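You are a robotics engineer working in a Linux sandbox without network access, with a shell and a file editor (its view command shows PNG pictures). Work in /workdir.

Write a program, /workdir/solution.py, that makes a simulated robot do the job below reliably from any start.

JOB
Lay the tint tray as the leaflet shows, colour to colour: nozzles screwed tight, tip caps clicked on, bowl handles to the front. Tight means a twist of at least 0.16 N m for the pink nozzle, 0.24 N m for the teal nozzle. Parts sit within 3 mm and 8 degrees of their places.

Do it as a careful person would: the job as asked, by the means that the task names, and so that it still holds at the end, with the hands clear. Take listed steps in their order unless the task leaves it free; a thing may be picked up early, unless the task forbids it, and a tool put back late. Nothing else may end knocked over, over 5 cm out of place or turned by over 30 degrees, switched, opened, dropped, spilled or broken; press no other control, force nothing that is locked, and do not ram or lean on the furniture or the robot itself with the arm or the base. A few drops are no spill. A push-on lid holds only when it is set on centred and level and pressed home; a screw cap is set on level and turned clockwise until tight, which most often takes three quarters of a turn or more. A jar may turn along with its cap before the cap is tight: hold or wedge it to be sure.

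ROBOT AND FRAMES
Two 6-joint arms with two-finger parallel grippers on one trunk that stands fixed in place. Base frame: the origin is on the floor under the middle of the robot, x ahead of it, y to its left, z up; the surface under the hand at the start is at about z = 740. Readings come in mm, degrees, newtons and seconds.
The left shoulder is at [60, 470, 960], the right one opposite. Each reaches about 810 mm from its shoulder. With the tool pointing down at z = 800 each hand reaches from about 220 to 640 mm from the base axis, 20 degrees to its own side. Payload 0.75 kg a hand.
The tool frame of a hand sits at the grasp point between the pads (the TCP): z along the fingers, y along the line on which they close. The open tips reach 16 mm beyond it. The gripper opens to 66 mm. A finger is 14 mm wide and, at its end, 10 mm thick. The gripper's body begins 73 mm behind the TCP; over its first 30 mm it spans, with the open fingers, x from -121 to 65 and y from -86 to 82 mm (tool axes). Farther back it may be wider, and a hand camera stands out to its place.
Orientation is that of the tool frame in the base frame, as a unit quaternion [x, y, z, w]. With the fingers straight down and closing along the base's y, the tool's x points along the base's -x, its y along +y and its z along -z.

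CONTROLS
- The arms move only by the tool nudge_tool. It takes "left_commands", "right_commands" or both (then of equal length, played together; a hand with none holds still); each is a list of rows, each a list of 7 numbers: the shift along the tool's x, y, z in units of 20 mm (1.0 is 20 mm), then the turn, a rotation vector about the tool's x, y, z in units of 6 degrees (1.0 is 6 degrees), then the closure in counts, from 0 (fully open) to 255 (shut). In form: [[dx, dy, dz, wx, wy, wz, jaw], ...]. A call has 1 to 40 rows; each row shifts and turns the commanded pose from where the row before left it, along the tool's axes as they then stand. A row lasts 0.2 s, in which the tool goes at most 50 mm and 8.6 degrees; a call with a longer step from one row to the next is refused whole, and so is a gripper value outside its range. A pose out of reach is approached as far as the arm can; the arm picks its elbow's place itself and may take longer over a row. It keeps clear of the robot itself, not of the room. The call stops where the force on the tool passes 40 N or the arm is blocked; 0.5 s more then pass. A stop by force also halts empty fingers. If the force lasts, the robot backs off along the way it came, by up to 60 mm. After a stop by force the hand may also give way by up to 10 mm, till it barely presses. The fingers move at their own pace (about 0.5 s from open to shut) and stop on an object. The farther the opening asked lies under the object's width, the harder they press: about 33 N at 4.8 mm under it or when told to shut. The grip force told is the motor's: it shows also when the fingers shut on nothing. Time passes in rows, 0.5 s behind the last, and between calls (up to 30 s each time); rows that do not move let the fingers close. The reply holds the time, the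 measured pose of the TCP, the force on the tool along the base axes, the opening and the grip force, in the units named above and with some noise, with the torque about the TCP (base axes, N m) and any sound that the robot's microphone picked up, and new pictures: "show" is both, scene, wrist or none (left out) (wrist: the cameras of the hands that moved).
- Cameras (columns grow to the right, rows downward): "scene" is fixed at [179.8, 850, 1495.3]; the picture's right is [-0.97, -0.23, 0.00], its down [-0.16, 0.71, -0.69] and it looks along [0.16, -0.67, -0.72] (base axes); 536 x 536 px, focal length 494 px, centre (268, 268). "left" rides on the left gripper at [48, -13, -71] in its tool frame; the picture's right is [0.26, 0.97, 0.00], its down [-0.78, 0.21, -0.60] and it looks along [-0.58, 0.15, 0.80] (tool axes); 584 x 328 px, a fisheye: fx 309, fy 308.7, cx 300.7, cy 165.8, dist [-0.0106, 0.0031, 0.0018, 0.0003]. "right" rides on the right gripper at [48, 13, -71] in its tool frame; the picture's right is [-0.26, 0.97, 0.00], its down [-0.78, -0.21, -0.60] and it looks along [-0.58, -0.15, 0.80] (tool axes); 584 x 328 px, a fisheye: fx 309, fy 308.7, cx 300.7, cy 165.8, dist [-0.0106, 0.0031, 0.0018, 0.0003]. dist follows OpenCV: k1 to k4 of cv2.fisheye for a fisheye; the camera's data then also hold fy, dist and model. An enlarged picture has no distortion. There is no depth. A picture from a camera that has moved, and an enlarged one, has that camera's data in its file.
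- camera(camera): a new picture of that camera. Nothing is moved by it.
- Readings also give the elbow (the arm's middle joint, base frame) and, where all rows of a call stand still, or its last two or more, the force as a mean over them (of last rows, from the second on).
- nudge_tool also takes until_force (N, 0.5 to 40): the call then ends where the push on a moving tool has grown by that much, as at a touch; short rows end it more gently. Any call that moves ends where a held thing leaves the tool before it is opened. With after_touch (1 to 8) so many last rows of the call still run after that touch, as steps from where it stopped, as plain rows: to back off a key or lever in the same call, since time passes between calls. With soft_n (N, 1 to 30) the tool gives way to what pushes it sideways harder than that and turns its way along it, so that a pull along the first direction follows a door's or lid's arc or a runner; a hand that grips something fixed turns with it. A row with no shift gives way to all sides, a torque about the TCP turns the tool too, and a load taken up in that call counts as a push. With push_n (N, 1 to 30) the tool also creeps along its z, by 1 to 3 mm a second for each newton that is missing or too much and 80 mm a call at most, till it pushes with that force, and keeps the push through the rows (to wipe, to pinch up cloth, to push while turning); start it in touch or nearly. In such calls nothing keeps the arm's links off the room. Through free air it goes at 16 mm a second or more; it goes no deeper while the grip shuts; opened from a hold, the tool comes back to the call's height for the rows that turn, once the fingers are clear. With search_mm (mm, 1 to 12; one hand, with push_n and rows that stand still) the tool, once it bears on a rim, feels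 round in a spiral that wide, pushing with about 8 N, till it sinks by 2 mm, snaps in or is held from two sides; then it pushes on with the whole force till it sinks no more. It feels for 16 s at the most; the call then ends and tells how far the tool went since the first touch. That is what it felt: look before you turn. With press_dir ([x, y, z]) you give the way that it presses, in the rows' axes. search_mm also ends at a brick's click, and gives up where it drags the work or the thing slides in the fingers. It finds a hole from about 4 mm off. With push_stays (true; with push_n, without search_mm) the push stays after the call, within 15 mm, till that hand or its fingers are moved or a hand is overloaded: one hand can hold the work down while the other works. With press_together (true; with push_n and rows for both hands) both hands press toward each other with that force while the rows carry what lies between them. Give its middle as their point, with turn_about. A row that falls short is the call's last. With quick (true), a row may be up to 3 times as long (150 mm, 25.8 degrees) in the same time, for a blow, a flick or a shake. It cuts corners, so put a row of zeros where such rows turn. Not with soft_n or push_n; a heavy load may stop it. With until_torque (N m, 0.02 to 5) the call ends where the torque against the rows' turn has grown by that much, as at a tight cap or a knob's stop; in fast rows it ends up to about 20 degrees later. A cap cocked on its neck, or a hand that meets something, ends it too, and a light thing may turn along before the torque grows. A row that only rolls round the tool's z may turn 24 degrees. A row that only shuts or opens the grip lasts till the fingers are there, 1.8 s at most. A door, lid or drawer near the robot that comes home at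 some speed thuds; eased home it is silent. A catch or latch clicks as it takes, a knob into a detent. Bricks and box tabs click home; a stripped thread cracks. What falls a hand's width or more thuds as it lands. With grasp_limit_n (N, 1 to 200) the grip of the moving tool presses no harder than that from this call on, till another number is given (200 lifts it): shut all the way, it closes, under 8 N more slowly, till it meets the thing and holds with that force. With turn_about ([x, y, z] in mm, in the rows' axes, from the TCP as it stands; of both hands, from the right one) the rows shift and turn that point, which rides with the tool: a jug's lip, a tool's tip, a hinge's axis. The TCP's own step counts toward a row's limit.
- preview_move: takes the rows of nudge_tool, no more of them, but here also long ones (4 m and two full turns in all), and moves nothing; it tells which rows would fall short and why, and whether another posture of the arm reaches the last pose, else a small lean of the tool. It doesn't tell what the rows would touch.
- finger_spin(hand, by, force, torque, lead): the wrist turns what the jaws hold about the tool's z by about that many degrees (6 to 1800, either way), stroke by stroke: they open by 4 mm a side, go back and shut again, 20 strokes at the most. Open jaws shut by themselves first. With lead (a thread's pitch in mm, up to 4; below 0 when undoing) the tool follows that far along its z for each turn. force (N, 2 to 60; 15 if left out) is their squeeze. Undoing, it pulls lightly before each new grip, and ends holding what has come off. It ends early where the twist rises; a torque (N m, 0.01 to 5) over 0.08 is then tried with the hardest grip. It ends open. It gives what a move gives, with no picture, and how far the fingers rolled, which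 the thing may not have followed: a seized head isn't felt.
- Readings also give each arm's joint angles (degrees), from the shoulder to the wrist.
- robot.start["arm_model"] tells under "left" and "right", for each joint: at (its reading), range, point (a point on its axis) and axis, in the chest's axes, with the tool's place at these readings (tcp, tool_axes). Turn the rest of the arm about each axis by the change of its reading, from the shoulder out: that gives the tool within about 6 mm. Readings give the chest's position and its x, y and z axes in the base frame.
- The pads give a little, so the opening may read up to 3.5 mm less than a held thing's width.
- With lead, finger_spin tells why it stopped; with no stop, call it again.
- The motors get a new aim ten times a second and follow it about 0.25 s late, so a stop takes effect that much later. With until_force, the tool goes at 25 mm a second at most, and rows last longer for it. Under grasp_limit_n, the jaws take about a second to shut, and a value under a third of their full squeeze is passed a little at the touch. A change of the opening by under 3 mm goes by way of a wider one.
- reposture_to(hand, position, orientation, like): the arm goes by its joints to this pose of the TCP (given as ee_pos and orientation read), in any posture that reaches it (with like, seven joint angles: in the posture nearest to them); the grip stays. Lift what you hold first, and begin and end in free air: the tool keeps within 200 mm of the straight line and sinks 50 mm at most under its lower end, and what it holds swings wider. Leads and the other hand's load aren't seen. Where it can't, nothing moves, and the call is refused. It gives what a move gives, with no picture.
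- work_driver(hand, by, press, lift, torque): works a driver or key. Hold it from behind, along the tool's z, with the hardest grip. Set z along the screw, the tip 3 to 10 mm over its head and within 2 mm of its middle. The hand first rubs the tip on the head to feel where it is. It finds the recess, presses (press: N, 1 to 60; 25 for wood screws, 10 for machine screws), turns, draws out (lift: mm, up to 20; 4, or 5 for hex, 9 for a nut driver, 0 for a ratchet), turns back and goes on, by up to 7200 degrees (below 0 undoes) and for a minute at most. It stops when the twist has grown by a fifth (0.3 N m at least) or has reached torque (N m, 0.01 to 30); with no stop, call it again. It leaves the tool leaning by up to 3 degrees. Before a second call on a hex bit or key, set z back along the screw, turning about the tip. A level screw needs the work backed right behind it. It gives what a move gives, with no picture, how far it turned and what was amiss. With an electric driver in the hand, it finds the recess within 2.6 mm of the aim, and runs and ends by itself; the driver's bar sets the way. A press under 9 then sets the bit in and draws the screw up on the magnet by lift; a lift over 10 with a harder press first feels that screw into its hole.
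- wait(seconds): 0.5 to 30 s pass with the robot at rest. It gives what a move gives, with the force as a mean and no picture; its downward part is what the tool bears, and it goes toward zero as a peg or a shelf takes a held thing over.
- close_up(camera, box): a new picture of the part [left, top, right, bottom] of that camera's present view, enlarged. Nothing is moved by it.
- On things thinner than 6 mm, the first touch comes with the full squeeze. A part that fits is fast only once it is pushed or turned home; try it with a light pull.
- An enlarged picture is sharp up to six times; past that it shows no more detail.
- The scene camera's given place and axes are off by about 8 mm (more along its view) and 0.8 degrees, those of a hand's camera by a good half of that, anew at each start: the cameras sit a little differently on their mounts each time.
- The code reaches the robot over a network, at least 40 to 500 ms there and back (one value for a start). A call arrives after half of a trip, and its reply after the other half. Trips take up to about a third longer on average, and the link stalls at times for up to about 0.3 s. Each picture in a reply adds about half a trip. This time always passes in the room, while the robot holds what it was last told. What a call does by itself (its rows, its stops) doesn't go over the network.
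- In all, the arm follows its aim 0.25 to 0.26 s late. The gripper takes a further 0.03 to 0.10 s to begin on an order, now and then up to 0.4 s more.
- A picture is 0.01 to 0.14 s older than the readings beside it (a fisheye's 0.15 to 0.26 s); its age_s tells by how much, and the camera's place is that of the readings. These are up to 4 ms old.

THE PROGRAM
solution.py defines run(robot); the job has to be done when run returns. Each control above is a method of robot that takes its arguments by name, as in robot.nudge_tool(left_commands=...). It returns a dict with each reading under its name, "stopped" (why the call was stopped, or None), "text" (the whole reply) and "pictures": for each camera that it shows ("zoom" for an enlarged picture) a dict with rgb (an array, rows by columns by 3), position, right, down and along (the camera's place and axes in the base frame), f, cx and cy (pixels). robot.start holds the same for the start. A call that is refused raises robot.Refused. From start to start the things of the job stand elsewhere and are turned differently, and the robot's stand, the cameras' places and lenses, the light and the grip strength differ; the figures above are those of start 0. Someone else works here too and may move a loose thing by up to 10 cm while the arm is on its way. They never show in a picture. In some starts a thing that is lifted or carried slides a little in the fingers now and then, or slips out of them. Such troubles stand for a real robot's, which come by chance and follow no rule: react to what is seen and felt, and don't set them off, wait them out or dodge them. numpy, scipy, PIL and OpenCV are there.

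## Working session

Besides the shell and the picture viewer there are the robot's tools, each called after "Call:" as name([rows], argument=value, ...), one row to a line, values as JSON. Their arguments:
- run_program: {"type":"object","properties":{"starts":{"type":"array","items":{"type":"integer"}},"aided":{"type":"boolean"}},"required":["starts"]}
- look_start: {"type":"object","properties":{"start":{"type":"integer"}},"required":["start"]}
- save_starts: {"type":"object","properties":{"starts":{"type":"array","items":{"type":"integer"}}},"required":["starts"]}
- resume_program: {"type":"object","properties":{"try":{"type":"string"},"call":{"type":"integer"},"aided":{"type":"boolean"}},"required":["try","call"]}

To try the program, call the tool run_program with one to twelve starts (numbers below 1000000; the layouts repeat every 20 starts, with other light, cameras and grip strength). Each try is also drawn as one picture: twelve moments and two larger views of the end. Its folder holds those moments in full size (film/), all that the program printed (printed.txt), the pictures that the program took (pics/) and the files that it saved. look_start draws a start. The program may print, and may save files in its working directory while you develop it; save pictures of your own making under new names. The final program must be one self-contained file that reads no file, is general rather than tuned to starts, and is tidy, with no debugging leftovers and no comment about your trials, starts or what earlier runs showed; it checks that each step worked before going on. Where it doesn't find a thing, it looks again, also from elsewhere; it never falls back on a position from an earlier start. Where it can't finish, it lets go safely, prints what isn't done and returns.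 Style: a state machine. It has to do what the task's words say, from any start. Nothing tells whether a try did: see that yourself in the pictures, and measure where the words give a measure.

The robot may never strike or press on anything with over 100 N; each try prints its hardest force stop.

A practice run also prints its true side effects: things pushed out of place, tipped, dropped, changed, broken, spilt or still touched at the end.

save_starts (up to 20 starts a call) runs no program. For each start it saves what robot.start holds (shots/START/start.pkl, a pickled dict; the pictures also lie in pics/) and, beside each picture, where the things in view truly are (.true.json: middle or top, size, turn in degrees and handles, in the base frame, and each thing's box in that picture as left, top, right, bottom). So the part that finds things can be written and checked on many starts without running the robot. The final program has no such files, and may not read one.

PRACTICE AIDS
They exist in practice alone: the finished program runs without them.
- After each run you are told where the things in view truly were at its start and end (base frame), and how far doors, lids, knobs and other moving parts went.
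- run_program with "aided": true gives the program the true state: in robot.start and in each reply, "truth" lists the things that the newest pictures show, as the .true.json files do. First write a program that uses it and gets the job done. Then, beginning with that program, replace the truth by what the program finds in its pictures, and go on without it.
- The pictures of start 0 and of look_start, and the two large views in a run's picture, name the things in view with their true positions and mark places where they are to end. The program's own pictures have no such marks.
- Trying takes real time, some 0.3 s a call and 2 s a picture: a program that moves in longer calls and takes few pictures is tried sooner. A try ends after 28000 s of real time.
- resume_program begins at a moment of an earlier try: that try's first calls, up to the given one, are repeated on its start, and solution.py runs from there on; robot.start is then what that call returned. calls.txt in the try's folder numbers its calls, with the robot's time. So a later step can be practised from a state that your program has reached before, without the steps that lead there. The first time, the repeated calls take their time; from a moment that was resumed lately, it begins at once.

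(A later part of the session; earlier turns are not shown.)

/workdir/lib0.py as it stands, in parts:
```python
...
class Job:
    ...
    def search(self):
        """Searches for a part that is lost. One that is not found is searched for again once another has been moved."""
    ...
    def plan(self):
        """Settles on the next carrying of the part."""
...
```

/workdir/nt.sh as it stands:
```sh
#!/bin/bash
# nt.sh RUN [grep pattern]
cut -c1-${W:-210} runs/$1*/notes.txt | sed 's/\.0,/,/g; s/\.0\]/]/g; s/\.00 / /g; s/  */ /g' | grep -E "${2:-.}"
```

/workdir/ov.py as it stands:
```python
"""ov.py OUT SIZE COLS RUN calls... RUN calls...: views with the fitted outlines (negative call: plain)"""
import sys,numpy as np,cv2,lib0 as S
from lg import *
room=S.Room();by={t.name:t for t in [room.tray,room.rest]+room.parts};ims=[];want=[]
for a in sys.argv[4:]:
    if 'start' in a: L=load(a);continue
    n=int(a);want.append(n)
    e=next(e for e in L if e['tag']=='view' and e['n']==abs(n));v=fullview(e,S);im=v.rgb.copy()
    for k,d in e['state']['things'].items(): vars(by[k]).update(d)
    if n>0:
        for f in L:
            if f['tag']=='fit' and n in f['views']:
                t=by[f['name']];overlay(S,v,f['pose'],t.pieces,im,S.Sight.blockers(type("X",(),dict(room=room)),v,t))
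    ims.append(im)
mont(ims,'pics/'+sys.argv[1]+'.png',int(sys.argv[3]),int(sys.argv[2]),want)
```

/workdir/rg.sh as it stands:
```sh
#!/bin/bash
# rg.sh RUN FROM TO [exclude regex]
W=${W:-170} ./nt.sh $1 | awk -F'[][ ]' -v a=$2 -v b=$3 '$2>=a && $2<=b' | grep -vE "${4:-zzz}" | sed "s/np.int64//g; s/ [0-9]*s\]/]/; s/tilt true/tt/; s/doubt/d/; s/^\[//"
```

```bash
cd /workdir && ./rg.sh 037_start51 811 992 'fit tray OK|STATE' | cut -c1-175
```

```text
811] fit pink tip cap weak n [0] sup 0 moved [-0. -0. -0.] 0.0deg d 1.5 err [ 4.06 -0.03 -0.67] tt 0 mine 0.7
811] placed pink tip cap True 0.00
811] PLAN teal tip cap [('right', 4, (135), 2.9, 'F')]
814] fit tray weak n [0] sup 0 moved [0. 0. 0.] 0.0deg d 4.4 err [3.98 0.19 0.43] tt 0 mine 0.4
814] fit teal tip cap OK n [16] sup 1 moved [-3.74 -4.1 0.04] 0.0deg d 1.4 err [ 1.48 -2.88 -0.27] tt 0 mine 0.1
814] fit pink tube OK n [32] sup 0.94 moved [-3.84 -3.74 0.99] 3.9deg d 3.2 err [ 1.58 -2.49 0.59] tt 94 mine 93.9
814] fit teal tube OK n [54] sup 1 moved [-4.35 -4.72 0.18] 2.0deg d 1.6 err [ 1.28 -3.61 -0.15] tt 94 mine 94.6
814] fit teal brush weak n [0] sup 0 moved [ 0. -0. 0.] 0.0deg d 11.0 err [ 3.61 -1.87 0.04] tt 90 mine 90.4
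816] fit teal tip cap OK n [42] sup 1 moved [ 0.43 -0.72 -0.82] 0.1deg d 1.4 err [ 1.91 -3.6 -1.09] tt 0 mine 0.1
820] fit teal tip cap OK n [34] sup 0.89 moved [ 0.2 -0.85 0.12] 0.1deg d 1.2 err [ 2.11 -4.45 -0.97] tt 0 mine 0.2
824] miss [ 0.12 -0.48 0.18] 13
825] gap 11.60
829] fit teal tip cap weak n [13] sup 0.33 moved [-4.19 4.41 4.17] 8.7deg d 2.5 err [ 4.33 -2.61 -2.76] tt 1 mine 0.5
831] fit teal tip cap DENIED n [1] sup 0.05 moved [ 0.12 -0.07 0.01] 0.0deg d 0.6 err [ 4.02 1.4 -2.31] tt 1 mine 0.9
831] fit pink brush OK n [50] sup 1 moved [ 1.99 -1.49 0.17] 0.6deg d 2.8 err [ 6.28 -0.81 0.68] tt 90 mine 91.1
831] fit teal brush weak n [9] sup 1 moved [ 0.75 -0.1 0.01] 1.2deg d 3.1 err [ 3.61 -1.87 0.04] tt 90 mine 90.4
832] fit teal tip cap OK n [21] sup 0.44 moved [-1.66 -5.04 3.41] 11.1deg d 2.1 err [ 2.46 -3.65 1.12] tt 1 mine 10.2
833] fit teal nozzle OK n [35] sup 0.97 moved [-0.24 0.76 0.14] 0.2deg d 0.4 err [ 5.82 -1.68 0.51] tt 0 mine 0.5
843] miss [ 0.37 -0.7 -0.15] 13
844] fit teal tip cap OK n [26] sup 0.62 moved [ 0.25 -0.11 0.02] 0.0deg d 0.3 err [ 3.07 -3.2 0.82] tt 11 mine 0.5
844] fit teal nozzle OK n [56] sup 0.97 moved [-0.11 0.11 0.12] 0.2deg d 0.4 err [ 5.71 -1.57 0.63] tt 0 mine 0.4
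846] miss [-0.21 -0.19 -1.39] 2
854] pushed [-7.6 -9.8 6.8] [446.17 122.75 915.81]
855] HOP 0 0 height 12.48
858] fit teal tip cap OK n [25] sup 0.62 moved [ 0.26 -0.12 0.03] 0.1deg d 0.3 err [ 3.09 -3.88 0.21] tt 12 mine 0.9
858] fit teal nozzle OK n [57] sup 0.95 moved [-0.36 0.28 0.08] 0.2deg d 0.4 err [ 5.36 -2.29 0.71] tt 0 mine 0.4
860] miss [-0.16 0.25 0.06] 9
865] pushed [-0.6 -1.5 7.6] [445.92 125.27 904.41]
866] HOP 1 0 height 1.03
867] pressed [-0. -0. -8.] [-4.5 -4.7 9.6] [445.79 125.02 904. ]
868] pressed [ -0. -0. -14.] [ -9.2 -11.9 14.8] [445.49 124.23 903.67]
869] pressed [ -0. -0. -21.] [-6.2 -7.9 12.2] [440.67 120.18 876.71]
870] pressed [ -0. -0. -28.] [-7. -6.4 27.6] [438.47 118.56 874.16]
870] TROUBLE the teal tip cap does not click on
879] fit pink bottle weak n [2 0 0] sup 0.40 moved [ 0.02 -0.32 -0.07] 0.1deg d 4.1 err [ 1.7 -0.27 -0.42] tt 0 mine 0.3
879] fit teal bottle weak n [5 8 2] sup 0.37 moved [ 1.92 -4.04 -1.19] 0.9deg d 3.1 err [ 3.21 -0.69 0.2 ] tt 0 mine 0.5
879] fit pink nozzle OK n [12 0 0] sup 0.67 moved [-0.04 0.09 0.05] 0.2deg d 3.2 err [ 2.59 -0.3 -0.37] tt 0 mine 0.1
879] fit teal nozzle OK n [21 27 21] sup 0.91 moved [-0.8 0.07 -0.46] 0.5deg d 2.1 err [3.44 0.28 0.1 ] tt 0 mine 0.3
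879] fit pink tip cap weak n [9 0 0] sup 1 moved [-0.08 0.06 0. ] 0.1deg d 3.2 err [ 2.59 -0.33 -1.37] tt 0 mine 0.1
879] fit pink tube weak n [0 0 0] sup 0 moved [0. 0. 0.] 0.0deg d 7.8 err [ 1.58 -2.49 0.59] tt 94 mine 93.9
879] fit teal tube OK n [ 0 37 0] sup 0.97 moved [3.3 2.05 0.33] 4.9deg d 3.2 err [ 4.58 -1.57 0.18] tt 94 mine 94.5
879] fit pink brush weak n [0 0 0] sup 0 moved [0. 0. 0.] 0.0deg d 11.0 err [ 6.28 -0.81 0.68] tt 90 mine 91.1
879] fit teal brush OK n [63 39 46] sup 0.95 moved [-1. -0.03 0.03] 0.4deg d 1.9 err [ 2.61 -1.9 0.07] tt 90 mine 90.1
879] fit pink bowl OK n [19 11 0] sup 1 moved [-1.22 -1.01 -0.47] 0.4deg d 2.8 err [1.06 0.2 0.4 ] tt 0 mine 0.1
879] fit teal bowl weak n [0 0 0] sup 0 moved [0. 0. 0.] 0.0deg d 4.6 err [ 2.18 -1.84 0.62] tt 0 mine 0.1
879] PLAN teal tip cap [('right', 30, (0), 4.2, 'F')]
881] fit teal tip cap DENIED n [1] sup 0.05 moved [ 0.03 -0.06 -0. ] 0.0deg d 0.6 err [ 4.04 -0.38 -8.85] tt 98 mine 0.4
881] fit pink brush OK n [35] sup 1 moved [-0.87 -2.16 -0.14] 0.5deg d 2.8 err [ 5.41 -2.97 0.53] tt 90 mine 91.0
881] fit teal brush weak n [0] sup 0 moved [ 0. -0. 0.] 0.0deg d 11.0 err [ 2.61 -1.9 0.07] tt 90 mine 90.1
882] fit teal tip cap DENIED n [11] sup 0.28 moved [-4.62 -5.06 6.41] 10.4deg d 2.7 err [ 4.14 -0.31 -8.73] tt 98 mine 0.4
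883] fit teal nozzle OK n [39] sup 0.95 moved [-0. -0.28 -0.01] 0.1deg d 0.4 err [ 5.27 -2.26 0.44] tt 0 mine 0.3
886] miss [-0.28 0.02 1.45] 9
887] fit teal tip cap DENIED n [6] sup 0.18 moved [-3.86 -4.35 4.92] 10.2deg d 2.7 err [ 4.74 -0.85 -8.96] tt 98 mine 0.7
887] fit teal nozzle OK n [52] sup 0.90 moved [-0.16 -0.13 0.04] 0.1deg d 0.4 err [ 5.12 -2.39 0.48] tt 0 mine 0.3
896] miss [ 0.42 -0.72 -1.29] 9
903] pushed [ 8.9 16.9 4. ] [444.8 122.93 902.73]
904] HOP 0 0 height -0.25
905] pressed [-0. -0. -8.] [ -6.7 -16.3 10.1] [445.55 121.86 902.31]
906] pressed [ -0. -0. -14.] [ -6.2 -14. 14.3] [445.64 120.51 900.91]
907] pressed [ -0. -0. -21.] [-2. -3.5 21.5] [445.55 119.63 900. ]
908] pressed [ -0. -0. -28.] [-4.5 -6.5 25.6] [444.75 118.15 895.57]
908] TROUBLE the teal tip cap does not click on
915] fit tray DENIED n [11 9 5] sup 0.05 moved [-0.91 -0.84 -0.11] 0.5deg d 1.9 err [27.9 3.6 0.03] tt 0 mine 0.2
926] fit pink bottle weak n [0 0 2] sup 1 moved [0.35 0.26 0.09] 0.1deg d 3.7 err [ 4.16 -0.88 -0.16] tt 0 mine 0.2
926] fit teal bottle OK n [10 7 7] sup 0.65 moved [-0.31 -0.81 -0.56] 0.4deg d 2.9 err [ 3.19 -0.59 -0.16] tt 0 mine 0.1
926] fit pink nozzle weak n [0 0 0] sup 0 moved [-0. -0. -0.] 0.0deg d 4.5 err [ 5.03 -1.07 -0.1 ] tt 0 mine 0.1
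926] fit teal nozzle OK n [17 8 7] sup 0.64 moved [0.21 0.67 0.24] 0.1deg d 2.1 err [3.39 0.12 0.01] tt 0 mine 0.3
926] fit pink tip cap weak n [0 0 0] sup 0 moved [-0. -0. -0.] 0.0deg d 4.5 err [ 5.02 -1.13 -1.1 ] tt 0 mine 0.1
926] fit pink tube weak n [0 0 0] sup 0 moved [0. 0. 0.] 0.0deg d 7.8 err [ 1.58 -2.49 0.59] tt 94 mine 93.9
926] fit teal tube OK n [ 0 33 0] sup 0.97 moved [1.13 0.73 0.1 ] 1.6deg d 3.2 err [ 5.71 -0.84 0.28] tt 94 mine 94.5
926] fit pink brush weak n [0 0 0] sup 0 moved [0. 0. 0.] 0.0deg d 11.0 err [ 5.41 -2.97 0.53] tt 90 mine 91.0
926] fit teal brush DENIED n [2 2 3] sup 0.04 moved [-1.19 0.44 -0.08] 1.9deg d 3.7 err [37.61 1.1 0.07] tt 90 mine 90.1
926] fit pink bowl OK n [ 0 5 22] sup 1 moved [-0.47 0.48 -0.14] 1.2deg d 2.9 err [0.59 0.68 0.27] tt 0 mine 0.2
926] fit teal bowl weak n [0 0 0] sup 0 moved [0. 0. 0.] 0.0deg d 4.6 err [ 2.18 -1.84 0.62] tt 0 mine 0.1
926] cand teal brush [0.49] sup 0.10 [504.25 235.3 753.56] [-0.66 -0.75 0. ]
926] cand teal brush [0.45] sup 0.05 [507.39 245.73 743.43] [-0.69 -0.72 0. ]
926] find teal brush 0.84 0.00
926] cand teal brush [0.49] sup 0.10 [504.25 235.3 753.56] [-0.66 -0.75 0. ]
926] cand teal brush [0.45] sup 0.05 [507.39 245.73 743.43] [-0.69 -0.72 0. ]
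926] find teal brush 0.74 0.00
926] cand teal brush [0.49] sup 0.10 [504.25 235.3 753.56] [-0.66 -0.75 0. ]
926] cand teal brush [0.45] sup 0.05 [507.39 245.73 743.43] [-0.69 -0.72 0. ]
926] find teal brush 0.66 0.00
926] seated? teal brush 10 0.19
926] cand teal brush [0.42] sup 0.20 [498.67 231.14 763.88] [-0.69 -0.72 0.07]
926] cand teal brush [0.5] sup 0.05 [506.09 236.97 751.2 ] [-0.66 -0.75 -0.01]
926] cand teal brush [0.37] sup 0.12 [498.42 223.14 762.97] [-0.74 -0.6 0.29]
926] cand teal brush [0.37] sup 0.12 [502.32 233.12 753.54] [-0.75 -0.61 0.26]
926] find teal brush 0.72 0.00
926] PLAN teal tip cap [('right', 30, (0), 6.8, 'F')]
928] fit teal tip cap DENIED n [0] sup 0 moved [ 0. 0. -0.] 0.0deg d 0.6 err [ 3.82 0.02 -14.44] tt 107 mine 0.0
928] fit pink brush OK n [69] sup 1 moved [1.41 3.52 0.5 ] 0.6deg d 2.5 err [6.82 0.54 1.03] tt 90 mine 90.8
929] fit teal tip cap DENIED n [0] sup 0 moved [ 0. 0. -0.] 0.0deg d 0.6 err [ 2.93 0.1 -14.32] tt 107 mine 0.1
930] fit teal nozzle OK n [39] sup 0.91 moved [0.49 1.03 0.39] 0.1deg d 0.4 err [ 5.66 -0.08 0.34] tt 0 mine 0.4
931] miss [0.54 0.46 0.32] 7
932] fit teal tip cap DENIED n [0] sup 0 moved [ 0. 0. -0.] 0.0deg d 0.6 err [ 2.77 0.35 -13.84] tt 107 mine 0.3
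932] fit teal nozzle OK n [56] sup 0.95 moved [-0.15 0.02 0.09] 0.1deg d 0.4 err [ 5.51 -0.05 0.43] tt 0 mine 0.5
940] miss [ 0.39 0.08 -0.06] 8
946] pushed [2.6 2.3 7.1] [416.98 110.59 897.46]
947] HOP 0 0 height -5.84
948] pressed [-0. -0. -8.] [-4.3 -3.9 10.3] [416.09 110.18 896.75]
949] pressed [ -0. -0. -14.] [-6.7 -6.4 15.4] [414.3 110. 895.94]
950] pressed [ -0. -0. -21.] [ 2.8 5.5 23.3] [413.4 109.32 895.52]
951] pressed [ -0. -0. -28.] [-0.9 -0.8 27.4] [411.18 109.1 894.99]
951] TROUBLE the teal tip cap does not click on
958] fit tray DENIED n [10 16 16] sup 0.09 moved [ 1.86 -1.98 0.45] 0.3deg d 1.7 err [-3.36 38.72 -0.18] tt 0 mine 0.3
968] fit pink bottle DENIED n [0 0 2] sup 0.07 moved [-0.23 -0.1 -0.1 ] 0.1deg d 4.3 err [ 3.8 -0.26 -0.08] tt 0 mine 0.4
968] fit teal bottle DENIED n [1 0 0] sup 0.05 moved [ 0.21 -0.09 -0. ] 0.1deg d 3.9 err [ 7.49 23.32 -5.92] tt 33 mine 0.1
968] fit pink tube weak n [0 0 0] sup 0 moved [0. 0. 0.] 0.0deg d 7.8 err [ 1.58 -2.49 0.59] tt 94 mine 93.9
968] fit teal tube weak n [0 0 2] sup 0.13 moved [ 0.18 -0.04 0.03] 0.4deg d 6.7 err [7.71 9.16 0.28] tt 94 mine 94.5
968] fit pink brush OK n [24 0 3] sup 0.64 moved [-1.26 -0.1 -0.04] 1.3deg d 4.6 err [5.56 0.45 0.99] tt 90 mine 90.9
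968] fit pink bowl OK n [ 0 16 0] sup 0.89 moved [-0.83 -0.07 -0.07] 0.1deg d 3.1 err [-0.24 0.61 0.2 ] tt 0 mine 0.2
968] fit teal bowl OK n [21 0 0] sup 0.81 moved [-1.56 -0.04 -0.08] 0.8deg d 3.3 err [ 0.62 -1.88 0.54] tt 0 mine 0.1
968] cand pink tip cap [0.78] sup 0.70 [554.49 218.9 746.2 ] [-0.77 -0.63 0. ]
968] cand pink tip cap [0.79] sup 0.70 [555.28 219.56 746.19] [ 0.77 0.63 -0. ]
968] cand pink tip cap [0.82] sup 0.70 [549.72 215.54 749.31] [ 0. -0. -1.]
968] cand pink tip cap [0.82] sup 0.64 [551. 216.46 749.4 ] [-0. 0. 1.]
968] cand pink tip cap [0.55] sup 0.27 [521.3 340.43 745.96] [ 0.81 -0.58 0. ]
968] find pink tip cap 0.84 0.72
968] cand pink nozzle [0.73] sup 0.40 [524.72 321.86 752.56] [ 0.76 -0.52 -0.39]
968] cand pink nozzle [0.67] sup 0.28 [505.88 328.44 752.48] [-0.92 0.05 -0.39]
968] cand pink nozzle [0.8] sup 0.56 [514.44 312.38 755.83] [-0.42 -0.91 -0. ]
968] cand pink nozzle [0.69] sup 0.17 [508.44 314.14 755.62] [-0.62 -0.79 0. ]
968] cand pink nozzle [0.59] sup 0.23 [517.56 332.82 765. ] [ 0. -0. 1.]
968] find pink nozzle 0.84 0.52
968] cand pink bottle [0.59] sup 0.12 [526.86 316.95 762.03] [-0.99 0.1 0. ]
968] cand pink bottle [0.59] sup 0.30 [488.06 320.87 762.04] [ 0.99 -0.11 -0. ]
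968] find pink bottle 0.84 0.00
968] cand teal brush [0.52] sup 0.08 [490.16 266.56 743.4 ] [ 0.4 0.91 -0. ]
968] cand teal brush [0.52] sup 0 [502.46 285.49 753.5 ] [-0.57 -0.82 0. ]
968] cand teal brush [0.5] sup 0 [507.38 297.14 743.4 ] [-0.57 -0.82 0. ]
968] cand teal brush [0.48] sup 0 [496.37 289.03 753.5 ] [-0.34 -0.94 0. ]
968] cand teal brush [0.49] sup 0.16 [424.42 218.94 760.6 ] [-0.56 -0.83 -0. ]
968] find teal brush 0.84 0.00
968] cand teal nozzle [0.96 0.38] sup 0 [429.91 63.44 759.57] [ 0.9 0.21 -0.39]
968] cand teal nozzle [0.94 0.39] sup 0.20 [430.55 60. 759.57] [ 0.92 -0.04 -0.39]
968] cand teal nozzle [0.92 0.41] sup 0.33 [429.49 57.99 762.68] [ 0.96 -0.28 0. ]
968] cand teal nozzle [0.92 0.39] sup 0.25 [409.45 60.27 762.77] [-0.97 -0.24 0. ]
968] cand teal nozzle [0.87 0.4 ] sup 0.08 [420.8 65.25 772.2 ] [-0. 0. 1.]
968] find teal nozzle 0.84 0.01
968] cand teal bottle [0.87 0.41] sup 0.30 [419.13 66.7 769.18] [-0.13 -0.99 0.01]
968] cand teal bottle [0.9 0.41] sup 0.23 [416.43 25.25 769.03] [0.11 0.99 0. ]
968] cand teal bottle [0.82 0.15] sup 0.19 [432.81 178. 769.26] [-0.97 0.23 -0. ]
968] cand teal bottle [0.84 0.18] sup 0.17 [394.81 185.32 769.2 ] [ 0.98 -0.19 0. ]
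968] cand teal bottle [0.71 0.45] sup 0.24 [415.41 44.69 804.39] [0. 0. 1.]
968] find teal bottle 0.84 0.00
968] cand pink tip cap [0.78] sup 0.70 [554.49 218.9 746.2 ] [-0.77 -0.63 0. ]
968] cand pink tip cap [0.79] sup 0.70 [555.28 219.56 746.19] [ 0.77 0.63 -0. ]
968] cand pink tip cap [0.82] sup 0.70 [549.72 215.54 749.31] [ 0. -0. -1.]
968] cand pink tip cap [0.82] sup 0.64 [551. 216.46 749.4 ] [-0. 0. 1.]
968] cand pink tip cap [0.55] sup 0.27 [521.3 340.43 745.96] [ 0.81 -0.58 0. ]
968] find pink tip cap 0.74 0.72
968] cand pink nozzle [0.73] sup 0.40 [524.72 321.86 752.56] [ 0.76 -0.52 -0.39]
968] cand pink nozzle [0.67] sup 0.28 [505.88 328.44 752.48] [-0.92 0.05 -0.39]
968] cand pink nozzle [0.8] sup 0.56 [514.44 312.38 755.83] [-0.42 -0.91 -0. ]
968] cand pink nozzle [0.69] sup 0.17 [508.44 314.14 755.62] [-0.62 -0.79 0. ]
968] cand pink nozzle [0.59] sup 0.23 [517.56 332.82 765. ] [ 0. -0. 1.]
968] find pink nozzle 0.74 0.52
968] cand pink bottle [0.59] sup 0.12 [526.86 316.95 762.03] [-0.99 0.1 0. ]
968] cand pink bottle [0.59] sup 0.30 [488.06 320.87 762.04] [ 0.99 -0.11 -0. ]
968] find pink bottle 0.74 0.00
968] cand teal brush [0.52] sup 0.08 [490.16 266.56 743.4 ] [ 0.4 0.91 -0. ]
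968] cand teal brush [0.52] sup 0 [502.46 285.49 753.5 ] [-0.57 -0.82 0. ]
968] cand teal brush [0.5] sup 0 [507.38 297.14 743.4 ] [-0.57 -0.82 0. ]
968] cand teal brush [0.48] sup 0 [496.37 289.03 753.5 ] [-0.34 -0.94 0. ]
968] cand teal brush [0.49] sup 0.16 [424.42 218.94 760.6 ] [-0.56 -0.83 -0. ]
968] find teal brush 0.74 0.00
968] cand teal nozzle [0.96 0.38] sup 0 [429.91 63.44 759.57] [ 0.9 0.21 -0.39]
968] cand teal nozzle [0.94 0.39] sup 0.20 [430.55 60. 759.57] [ 0.92 -0.04 -0.39]
968] cand teal nozzle [0.92 0.41] sup 0.33 [429.49 57.99 762.68] [ 0.96 -0.28 0. ]
968] cand teal nozzle [0.92 0.39] sup 0.25 [409.45 60.27 762.77] [-0.97 -0.24 0. ]
968] cand teal nozzle [0.87 0.4 ] sup 0.08 [420.8 65.25 772.2 ] [-0. 0. 1.]
968] find teal nozzle 0.74 0.01
968] cand teal bottle [0.87 0.41] sup 0.30 [419.13 66.7 769.18] [-0.13 -0.99 0.01]
968] cand teal bottle [0.9 0.41] sup 0.23 [416.43 25.25 769.03] [0.11 0.99 0. ]
968] cand teal bottle [0.82 0.15] sup 0.19 [432.81 178. 769.26] [-0.97 0.23 -0. ]
968] cand teal bottle [0.84 0.18] sup 0.17 [394.81 185.32 769.2 ] [ 0.98 -0.19 0. ]
968] cand teal bottle [0.71 0.45] sup 0.24 [415.41 44.69 804.39] [0. 0. 1.]
968] find teal bottle 0.74 0.00
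968] cand pink tip cap [0.78] sup 0.70 [554.49 218.9 746.2 ] [-0.77 -0.63 0. ]
968] cand pink tip cap [0.79] sup 0.70 [555.28 219.56 746.19] [ 0.77 0.63 -0. ]
968] cand pink tip cap [0.82] sup 0.70 [549.72 215.54 749.31] [ 0. -0. -1.]
968] cand pink tip cap [0.82] sup 0.64 [551. 216.46 749.4 ] [-0. 0. 1.]
968] cand pink tip cap [0.55] sup 0.27 [521.3 340.43 745.96] [ 0.81 -0.58 0. ]
968] find pink tip cap 0.66 0.72
968] cand pink nozzle [0.73] sup 0.40 [524.72 321.86 752.56] [ 0.76 -0.52 -0.39]
968] cand pink nozzle [0.67] sup 0.28 [505.88 328.44 752.48] [-0.92 0.05 -0.39]
968] cand pink nozzle [0.8] sup 0.56 [514.44 312.38 755.83] [-0.42 -0.91 -0. ]
968] cand pink nozzle [0.69] sup 0.17 [508.44 314.14 755.62] [-0.62 -0.79 0. ]
968] cand pink nozzle [0.59] sup 0.23 [517.56 332.82 765. ] [ 0. -0. 1.]
968] find pink nozzle 0.66 0.52
968] cand pink bottle [0.59] sup 0.12 [526.86 316.95 762.03] [-0.99 0.1 0. ]
968] cand pink bottle [0.59] sup 0.30 [488.06 320.87 762.04] [ 0.99 -0.11 -0. ]
968] find pink bottle 0.66 0.00
968] cand teal brush [0.52] sup 0.08 [490.16 266.56 743.4 ] [ 0.4 0.91 -0. ]
968] cand teal brush [0.52] sup 0 [502.46 285.49 753.5 ] [-0.57 -0.82 0. ]
968] cand teal brush [0.5] sup 0 [507.38 297.14 743.4 ] [-0.57 -0.82 0. ]
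968] cand teal brush [0.48] sup 0 [496.37 289.03 753.5 ] [-0.34 -0.94 0. ]
968] cand teal brush [0.49] sup 0.16 [424.42 218.94 760.6 ] [-0.56 -0.83 -0. ]
968] find teal brush 0.66 0.00
968] cand teal nozzle [0.96 0.38] sup 0 [429.91 63.44 759.57] [ 0.9 0.21 -0.39]
968] cand teal nozzle [0.94 0.39] sup 0.20 [430.55 60. 759.57] [ 0.92 -0.04 -0.39]
968] cand teal nozzle [0.92 0.41] sup 0.33 [429.49 57.99 762.68] [ 0.96 -0.28 0. ]
968] cand teal nozzle [0.92 0.39] sup 0.25 [409.45 60.27 762.77] [-0.97 -0.24 0. ]
968] cand teal nozzle [0.87 0.4 ] sup 0.08 [420.8 65.25 772.2 ] [-0. 0. 1.]
968] find teal nozzle 0.66 0.01
968] cand teal bottle [0.87 0.41] sup 0.30 [419.13 66.7 769.18] [-0.13 -0.99 0.01]
968] cand teal bottle [0.9 0.41] sup 0.23 [416.43 25.25 769.03] [0.11 0.99 0. ]
968] cand teal bottle [0.82 0.15] sup 0.19 [432.81 178. 769.26] [-0.97 0.23 -0. ]
968] cand teal bottle [0.84 0.18] sup 0.17 [394.81 185.32 769.2 ] [ 0.98 -0.19 0. ]
968] cand teal bottle [0.71 0.45] sup 0.24 [415.41 44.69 804.39] [0. 0. 1.]
968] find teal bottle 0.66 0.00
968] seated? pink bottle 10 0.18
968] seated? teal bottle 1 0.05
968] seated? teal brush 15 0.25
968] cand pink nozzle [0.79] sup 0.56 [521.41 309.1 761.25] [ 0.72 -0.56 -0.41]
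968] cand pink nozzle [0.85] sup 0.67 [516.88 319.92 763.15] [ 0.24 0.76 -0.6 ]
968] cand pink nozzle [0.64] sup 0.33 [500.78 316.99 761.09] [-0.92 0.07 -0.39]
968] cand pink nozzle [] sup 0.33 [507.71 312.68 766.46] [-0.77 -0.19 -0.61]
968] cand pink nozzle [0.85] sup 0.67 [512.27 307.5 772.42] [ 0.23 0.76 -0.6 ]
968] find pink nozzle 0.72 0.68
968] cand pink bottle [0.59] sup 0.44 [490.21 321.18 769.7 ] [ 0.94 -0.31 -0.16]
968] cand pink bottle [0.58] sup 0.30 [484.97 317.65 771.15] [ 0.97 -0.14 -0.22]
968] cand pink bottle [0.61] sup 0.33 [526.54 299.67 769.84] [-0.92 0.4 0.03]
968] cand pink bottle [0.59] sup 0.19 [518.83 302.79 770.9 ] [-0.96 0.14 0.22]
968] cand pink bottle [0.57] sup 0.44 [479.35 305.11 779.08] [ 0.97 -0.1 -0.21]
968] find pink bottle 0.72 0.17
968] cand teal brush [0.59] sup 0.23 [481.49 250.09 760.79] [ 0.25 0.95 -0.17]
968] cand teal brush [0.57] sup 0 [504.23 291.33 751.4 ] [-0.56 -0.8 -0.21]
968] cand teal brush [0.57] sup 0.03 [495.19 284.3 760.43] [-0.35 -0.91 -0.21]
968] cand teal brush [0.55] sup 0 [499. 294.7 751.4] [-0.33 -0.92 -0.21]
968] cand teal brush [0.47] sup 0.31 [398.05 205.77 765.36] [ 0.35 -0.93 0.12]
968] find teal brush 0.72 0.00
968] cand teal nozzle [0.94 0.41] sup 0.24 [429.97 52.96 777.15] [ 0.99 -0.04 -0.15]
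968] cand teal nozzle [0.96] sup 0.40 [430.99 54.79 778.11] [ 0.88 0.14 -0.45]
968] cand teal nozzle [0.97 0.42] sup 1 [426.85 60.22 778.11] [ 0.61 0.51 -0.61]
968] cand teal nozzle [0.95 0.42] sup 0.67 [431.35 59.13 769.51] [ 0.76 0.16 -0.63]
968] cand teal nozzle [0.93 0.38] sup 0.30 [406.45 58.19 778.98] [-0.88 0.3 -0.38]
968] find teal nozzle 0.72 0.80
968] cand teal bottle [0.91 0.34] sup 0.19 [395.43 162.9 784.75] [ 0.98 -0.19 0. ]
968] cand teal bottle [0.92 0.32] sup 0.15 [433.01 154.84 784.35] [-0.98 0.2 -0.02]
968] cand teal bottle [0.84 0.33] sup 0.16 [426.42 157.7 785.98] [-0.98 -0.13 0.13]
968] cand teal bottle [0.85] sup 0.15 [431.35 149.99 785.1 ] [-0.99 0.07 0.08]
968] cand teal bottle [0.86 0.24] sup 0.19 [395.32 174.94 776.61] [ 0.98 -0.2 0.05]
968] find teal bottle 0.72 0.00
968] PLAN teal tip cap [('right', 30, (0), 3, array([ 110., -220., 0.]))]
970] fit teal tip cap weak n [6] sup 0.33 moved [-0.03 -0.12 -0.02] 0.0deg d 0.5 err [ 7.04 -1.26 -15.95] tt 107 mine 0.1
972] fit teal tip cap DENIED n [3] sup 0.07 moved [0.02 0.03 0.06] 0.0deg d 0.4 err [ 7.42 -0.89 -15.29] tt 107 mine 0.3
973] fit tray weak n [0] sup 0 moved [ 0. -0. 0.] 0.0deg d 3.7 err [3.41 0.85 0.05] tt 0 mine 0.2
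973] fit tray weak n [0] sup 0 moved [ 0. -0. 0.] 0.0deg d 1.3 err [3.41 0.85 0.05] tt 0 mine 0.2
976] miss [ 0.15 -0.1 0.84] 8
977] fit teal tip cap DENIED n [5] sup 0.13 moved [-0.03 -0.38 5.42] 0.9deg d 3.2 err [ 6.56 -1.3 -16.09] tt 108 mine 1.1
978] fit tray weak n [0] sup 0 moved [ 0. -0. 0.] 0.0deg d 1.8 err [3.41 0.85 0.05] tt 0 mine 0.2
978] fit tray weak n [0] sup 0 moved [ 0. -0. 0.] 0.0deg d 1.3 err [3.41 0.85 0.05] tt 0 mine 0.2
981] miss [-0.31 0.23 -0.77] 3
982] pushed [-2.4 -4.1 8.4] [ 427.62 -124.95 756.63]
983] HOP 0 0 height -1.98
990] fit tray DENIED n [30] sup 0.20 moved [ 0.32 -0.47 -0.44] 0.3deg d 1.8 err [3.41 0.85 0.05] tt 0 mine 0.2
991] fit teal tip cap DENIED n [6] sup 0.14 moved [-1.58 -5.38 0. ] 0.0deg d 3.2 err [27.11 -3.55 0.75] tt 0 mine 0.2
991] fit teal tip cap DENIED n [12] sup 0.25 moved [-16.53 -1.12 -0.24] 0.1deg d 2.2 err [27.11 -3.55 0.75] tt 0 mine 0.2
991] TROUBLE the teal tip cap is not seen where it was put
```

```bash
cd /workdir && export OMP_NUM_THREADS=1 && python ov.py t 400 3 037_start51 820 829 832 844 858 882
```

```text
(no output)
```

View /workdir/pics/t.png

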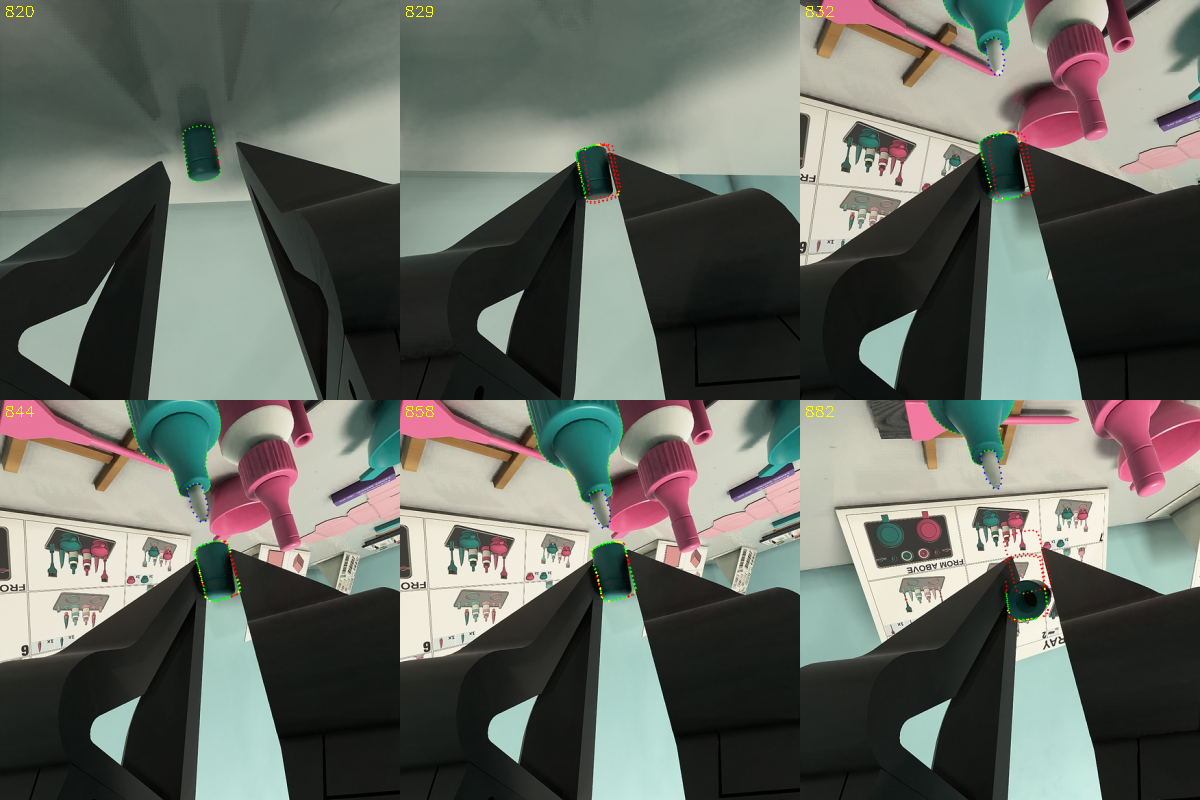

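```bash
cd /workdir && export OMP_NUM_THREADS=1 && cat h1.py; python - <<'E'
import glob,re,collections
for kind in ('nozzle','tip cap','bottle','tube','brush','bowl'):
    seqs=[]
    for f in sorted(glob.glob('runs/03[4-7]_*/notes.txt')):
        cur=None;plan=None
        for l in open(f):
            m=re.search(r"PLAN (pink|teal) ([a-z ]+) \[\('(\w+)', (\d+).*?(F|array)",l)
            if m: plan=(m[2],m[3][0],m[4],m[5]);cur=None
            m=re.search(r'HOP (-?\d) (-?\d) height (\S+)',l)
            if m and plan and plan[0]==kind and plan[3]=='F':
                if cur is None: cur=[];seqs.append((f[5:17],plan,cur))
                cur.append(float(m[3]))
    print(kind,len(seqs),sorted(collections.Counter(len(c) for _,_,c in seqs).items()))
    if kind=='nozzle':
        by=collections.defaultdict(list)
        for f,p,c in seqs: by[p[2]].append(p[1]+str(len(c)))
        print(dict(by))
E
```

```text
import sys,glob,re,pickle,numpy as np,lib0 as S
np.set_printoptions(precision=1,suppress=True,linewidth=170)
out=[]
for r in sorted([f[:-8] for f in glob.glob('runs/03[3-7]*/log.pkl')]):
    L=pickle.load(open(r+'/log.pkl','rb'));hops=[];part=None
    for l in open(r+'/notes.txt'):
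        m=re.match(r'\[(\d+) \d+s\] PLAN (\w+ \w+) \[\(.(\w+)., (\d+),(.*)',l)
        if m: part,side,g,fin=m[2],m[3],int(m[4]),m[5].count('(')<=1 and "'F'" in m[5]
        m=re.match(r'\[(\d+) \d+s\] HOP (\S+) (\S+) height (\S+)',l)
        if m and 'nozzle' in part and fin: hops.append((int(m[1]),part,side,g,int(m[2]),int(m[3]),float(m[4])))
    for n,part,side,g,a,b,h in hops:
        i=max(k for k,e in enumerate(L) if e['tag']=='call' and e['n']<=n)
        bn=part[:5]+'bottle'
        fb=next(e for e in L[i::-1] if e['tag']=='fit' and e['name']==bn)
        fn=next(e for e in L[i::-1] if e['tag']=='fit' and e['name']==part)
        v=next(e for e in L[i::-1] if e['tag']=='view' and e['n']==fn['views'][0]);A=v['state']['arms'][side]
        ok=lambda f:f['pose'] if f['count']>=10 and f['support']>=.4 else f['before']
        N,B=ok(fn),ok(fb);tool=S.forward(side,A['angles']+A['offset']);grip=S.invert(tool)@N
        sends=[e for e in L[:i] if e['tag']=='send' and e['n']>v['n']]
        # foot when first within 0.8 mm of its final height or of the neck's top
        top=S.carry(B,[0,0,114]);P=[e['pose']@grip for e in sends]
        k=next((k for k,p in enumerate(P) if p[2,3]<top[2]+1.0),len(P)-1);p=P[k]
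        ray=S.unit((N[:3,3]-v['pose'][:3,3])*[1,1,0]);R=np.array([ray,np.cross(S.UP,ray)])
        T=v['truth'];tn,tb=T.get(part),T.get(part[:5]+'banded bottle');err=[np.nan]*2
        if tn and tb: err=R@((S.carry(N,[0,0,25])-tn['centre'])-(S.carry(B,[0,0,57])-tb['centre']))
        out.append((r[5:],n,g,a,b,h,R@(p[:3,3]-top),np.array(err),R@p[:3,2]*57,R@B[:3,2]*57,tn and tn['tilt'],tb and tb['tilt']))
pickle.dump(out,open('hops.pkl','wb'))
for o in out:
    if o[0]>='036': print(o[0][2:3]+o[0][9:],*o[1:5],'h%.0f'%o[5],'bel',o[6],'err',o[7],'true',o[6]-o[7],'tilt',o[8],o[9],o[10],o[11])
nozzle 32 [(1, 16), (2, 4), (3, 2), (4, 3), (5, 3), (6, 2), (11, 2)]
{'0': ['l1', 'r1', 'l1', 'r11', 'l1', 'l1', 'l3', 'l4'], '3': ['l6', 'r2', 'r4', 'r3'], '4': ['r1', 'r1', 'r1', 'l2', 'l5', 'r1', 'r1', 'l5', 'l5', 'l1', 'r1', 'r6'], '5': ['r2', 'r1', 'r11'], '7': ['l1'], '2': ['l4'], '14': ['l2'], '1': ['l1', 'l1']}
tip cap 34 [(1, 30), (2, 3), (11, 1)]
bottle 46 [(1, 45), (2, 1)]
tube 29 [(1, 26), (2, 2), (3, 1)]
brush 36 [(1, 36)]
bowl 31 [(1, 27), (2, 1), (5, 2), (6, 1)]
```

```bash
cd /workdir && ./nt.sh 037_start37 'PLAN|TROUBLE|placed|HOP|Error' | tail -18 | cut -c1-150; echo; ./nt.sh 037_start58 'PLAN|TROUBLE|placed' | head -30 | cut -c1-190; echo; ./nt.sh 037_start27 'PLAN|TROUBLE|DRAW' | grep -E 'brush|TROUBLE|DRAW' | cut -c1-190
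```

```text
[279 568s] HOP 2 0 height 5.82
[287 577s] placed pink nozzle False 0.00
[356 748s] PLAN teal nozzle [('right', 5, np.int64(165), 3.5, 'F')]
[359 763s] TROUBLE the teal brush is not where it was
[367 790s] PLAN teal nozzle [('right', 5, np.int64(165), 3.5, 'F')]
[403 856s] HOP 0 0 height 14.34
[417 877s] HOP 1 0 height 9.72
[436 905s] HOP -1 0 height 13.32
[447 921s] HOP 0 0 height 13.40
[460 941s] HOP 2 0 height 13.81
[475 963s] HOP 0 1 height 13.06
[498 996s] HOP 0 -1 height 13.22
[514 1020s] HOP 1 1 height 12.73
[528 1040s] HOP 1 -1 height 12.77
[545 1065s] HOP -1 1 height 12.71
[558 1084s] HOP -1 -1 height 12.76
[560 1088s] TROUBLE the teal nozzle does not go into its place
ValueError: matmul: Input operand 0 does not have enough dimensions (has 0, gufunc core with signature (n?,k),(k,m?)->(n?,m?) requires 1)

[63 143s] PLAN pink brush [('left', 9, np.int64(180), 5.6, array([16., 13., 22.]))]
[104 220s] placed pink brush False -51.81
[104 220s] PLAN teal bottle [('left', 2, np.int64(225), 2, 'F')]
[164 312s] placed teal bottle True 0.00
[164 312s] PLAN pink bottle [('left', 40, np.int64(180), 10.2, array([ 60., 140., 7.])), ('left', 41, np.int64(180), 7.1, array([ 12., -29., 4.]))]
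[224 413s] placed teal brush False 60.29
[224 413s] PLAN pink bottle [('left', 41, np.int64(180), 7.1, array([ 12., -29., 4.]))]
[330 546s] PLAN teal brush [('left', 59, np.int64(0), 7, array([ 60., 140., 7.])), ('left', 13, np.int64(0), 5.2, array([ 15., 173., 22.]))]
[372 598s] placed teal brush False 59.43
[372 598s] PLAN teal brush [('left', 13, np.int64(0), 5.2, array([ 15., 173., 22.]))]
[416 661s] placed teal brush False 67.33
[416 661s] PLAN pink bottle [('right', 6, np.int64(270), 5.7, array([ -10., -120., 7.])), ('left', 0, np.int64(315), 1.5, 'F')]
[641 921s] TROUBLE the pink bottle does not go into its place
[648 927s] PLAN pink bottle [('right', 27, np.int64(0), 4.1, array([ -10., -120., 7.])), ('left', 0, np.int64(330), 1.5, 'F')]
[830 1122s] TROUBLE the pink bottle does not go into its place
[836 1127s] PLAN pink bottle [('right', 27, np.int64(0), 4.2, array([ -10., -120., 7.])), ('left', 0, np.int64(345), 1.5, 'F')]
[888 1186s] TROUBLE the pink bottle is not seen where it was put
[896 1210s] PLAN pink bottle [('right', 5, np.int64(0), 5.2, array([ -10., -120., 7.])), ('left', 0, np.int64(225), 1.5, 'F')]
[1124 1466s] TROUBLE the pink bottle does not go into its place
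[1131 1472s] PLAN pink bottle [('right', 27, np.int64(0), 3.8, array([ 30., -120., 7.])), ('left', 0, np.int64(300), 1.5, 'F')]
[1160 1509s] placed pink bottle False 0.00
[1160 1509s] PLAN pink bottle [('left', 0, np.int64(0), 1.5, 'F')]
[1214 1581s] placed pink bottle True 0.00
[1214 1581s] PLAN teal nozzle [('right', 4, np.int64(270), 3, 'F')]
[1347 1740s] placed teal nozzle False 0.00
[1422 1878s] PLAN pink nozzle [('right', 4, np.int64(165), 5.5, array([ -90., -220., -0.])), ('left', 1, np.int64(45), 2, 'F')]
[1473 1949s] placed pink nozzle False 0.00
[1473 1949s] PLAN pink nozzle [('left', 1, np.int64(75), 2.1, 'F')]
[1526 2016s] placed pink nozzle False 0.00
[1620 2178s] PLAN teal tip cap [('right', 4, np.int64(135), 2.8, 'F')]

[63 165s] DRAW ('left', 9, 0, array([ 32.56, -170.06, 0. ]))
[103 255s] PLAN pink brush [('left', 10, np.int64(195), 6.8, array([ 38., 156., 22.]))]
[517 907s] TROUBLE the pink nozzle is not where it was
[1053 1750s] PLAN pink brush [('left', 13, np.int64(180), 2.8, 'F')]
[1106 1833s] PLAN teal brush [('left', 19, np.int64(180), 8.8, array([ 38., 156., 22.])), ('right', 13, np.int64(165), 3.9, 'F')]
[1126 1874s] TROUBLE the left arm was stopped: stopped in row 10 (left hand): the held thing left the tool; the commanded pose is now the measured one
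[1141 1895s] PLAN teal brush [('left', 39, np.int64(340), 7, 'F')]
[1166 1934s] TROUBLE the fingers did not close on the teal brush
[1179 1962s] PLAN teal brush []
[1179 1962s] TROUBLE there is no way to carry the teal brush
[1185 1975s] PLAN teal brush []
[1185 1975s] TROUBLE there is no way to carry the teal brush
```

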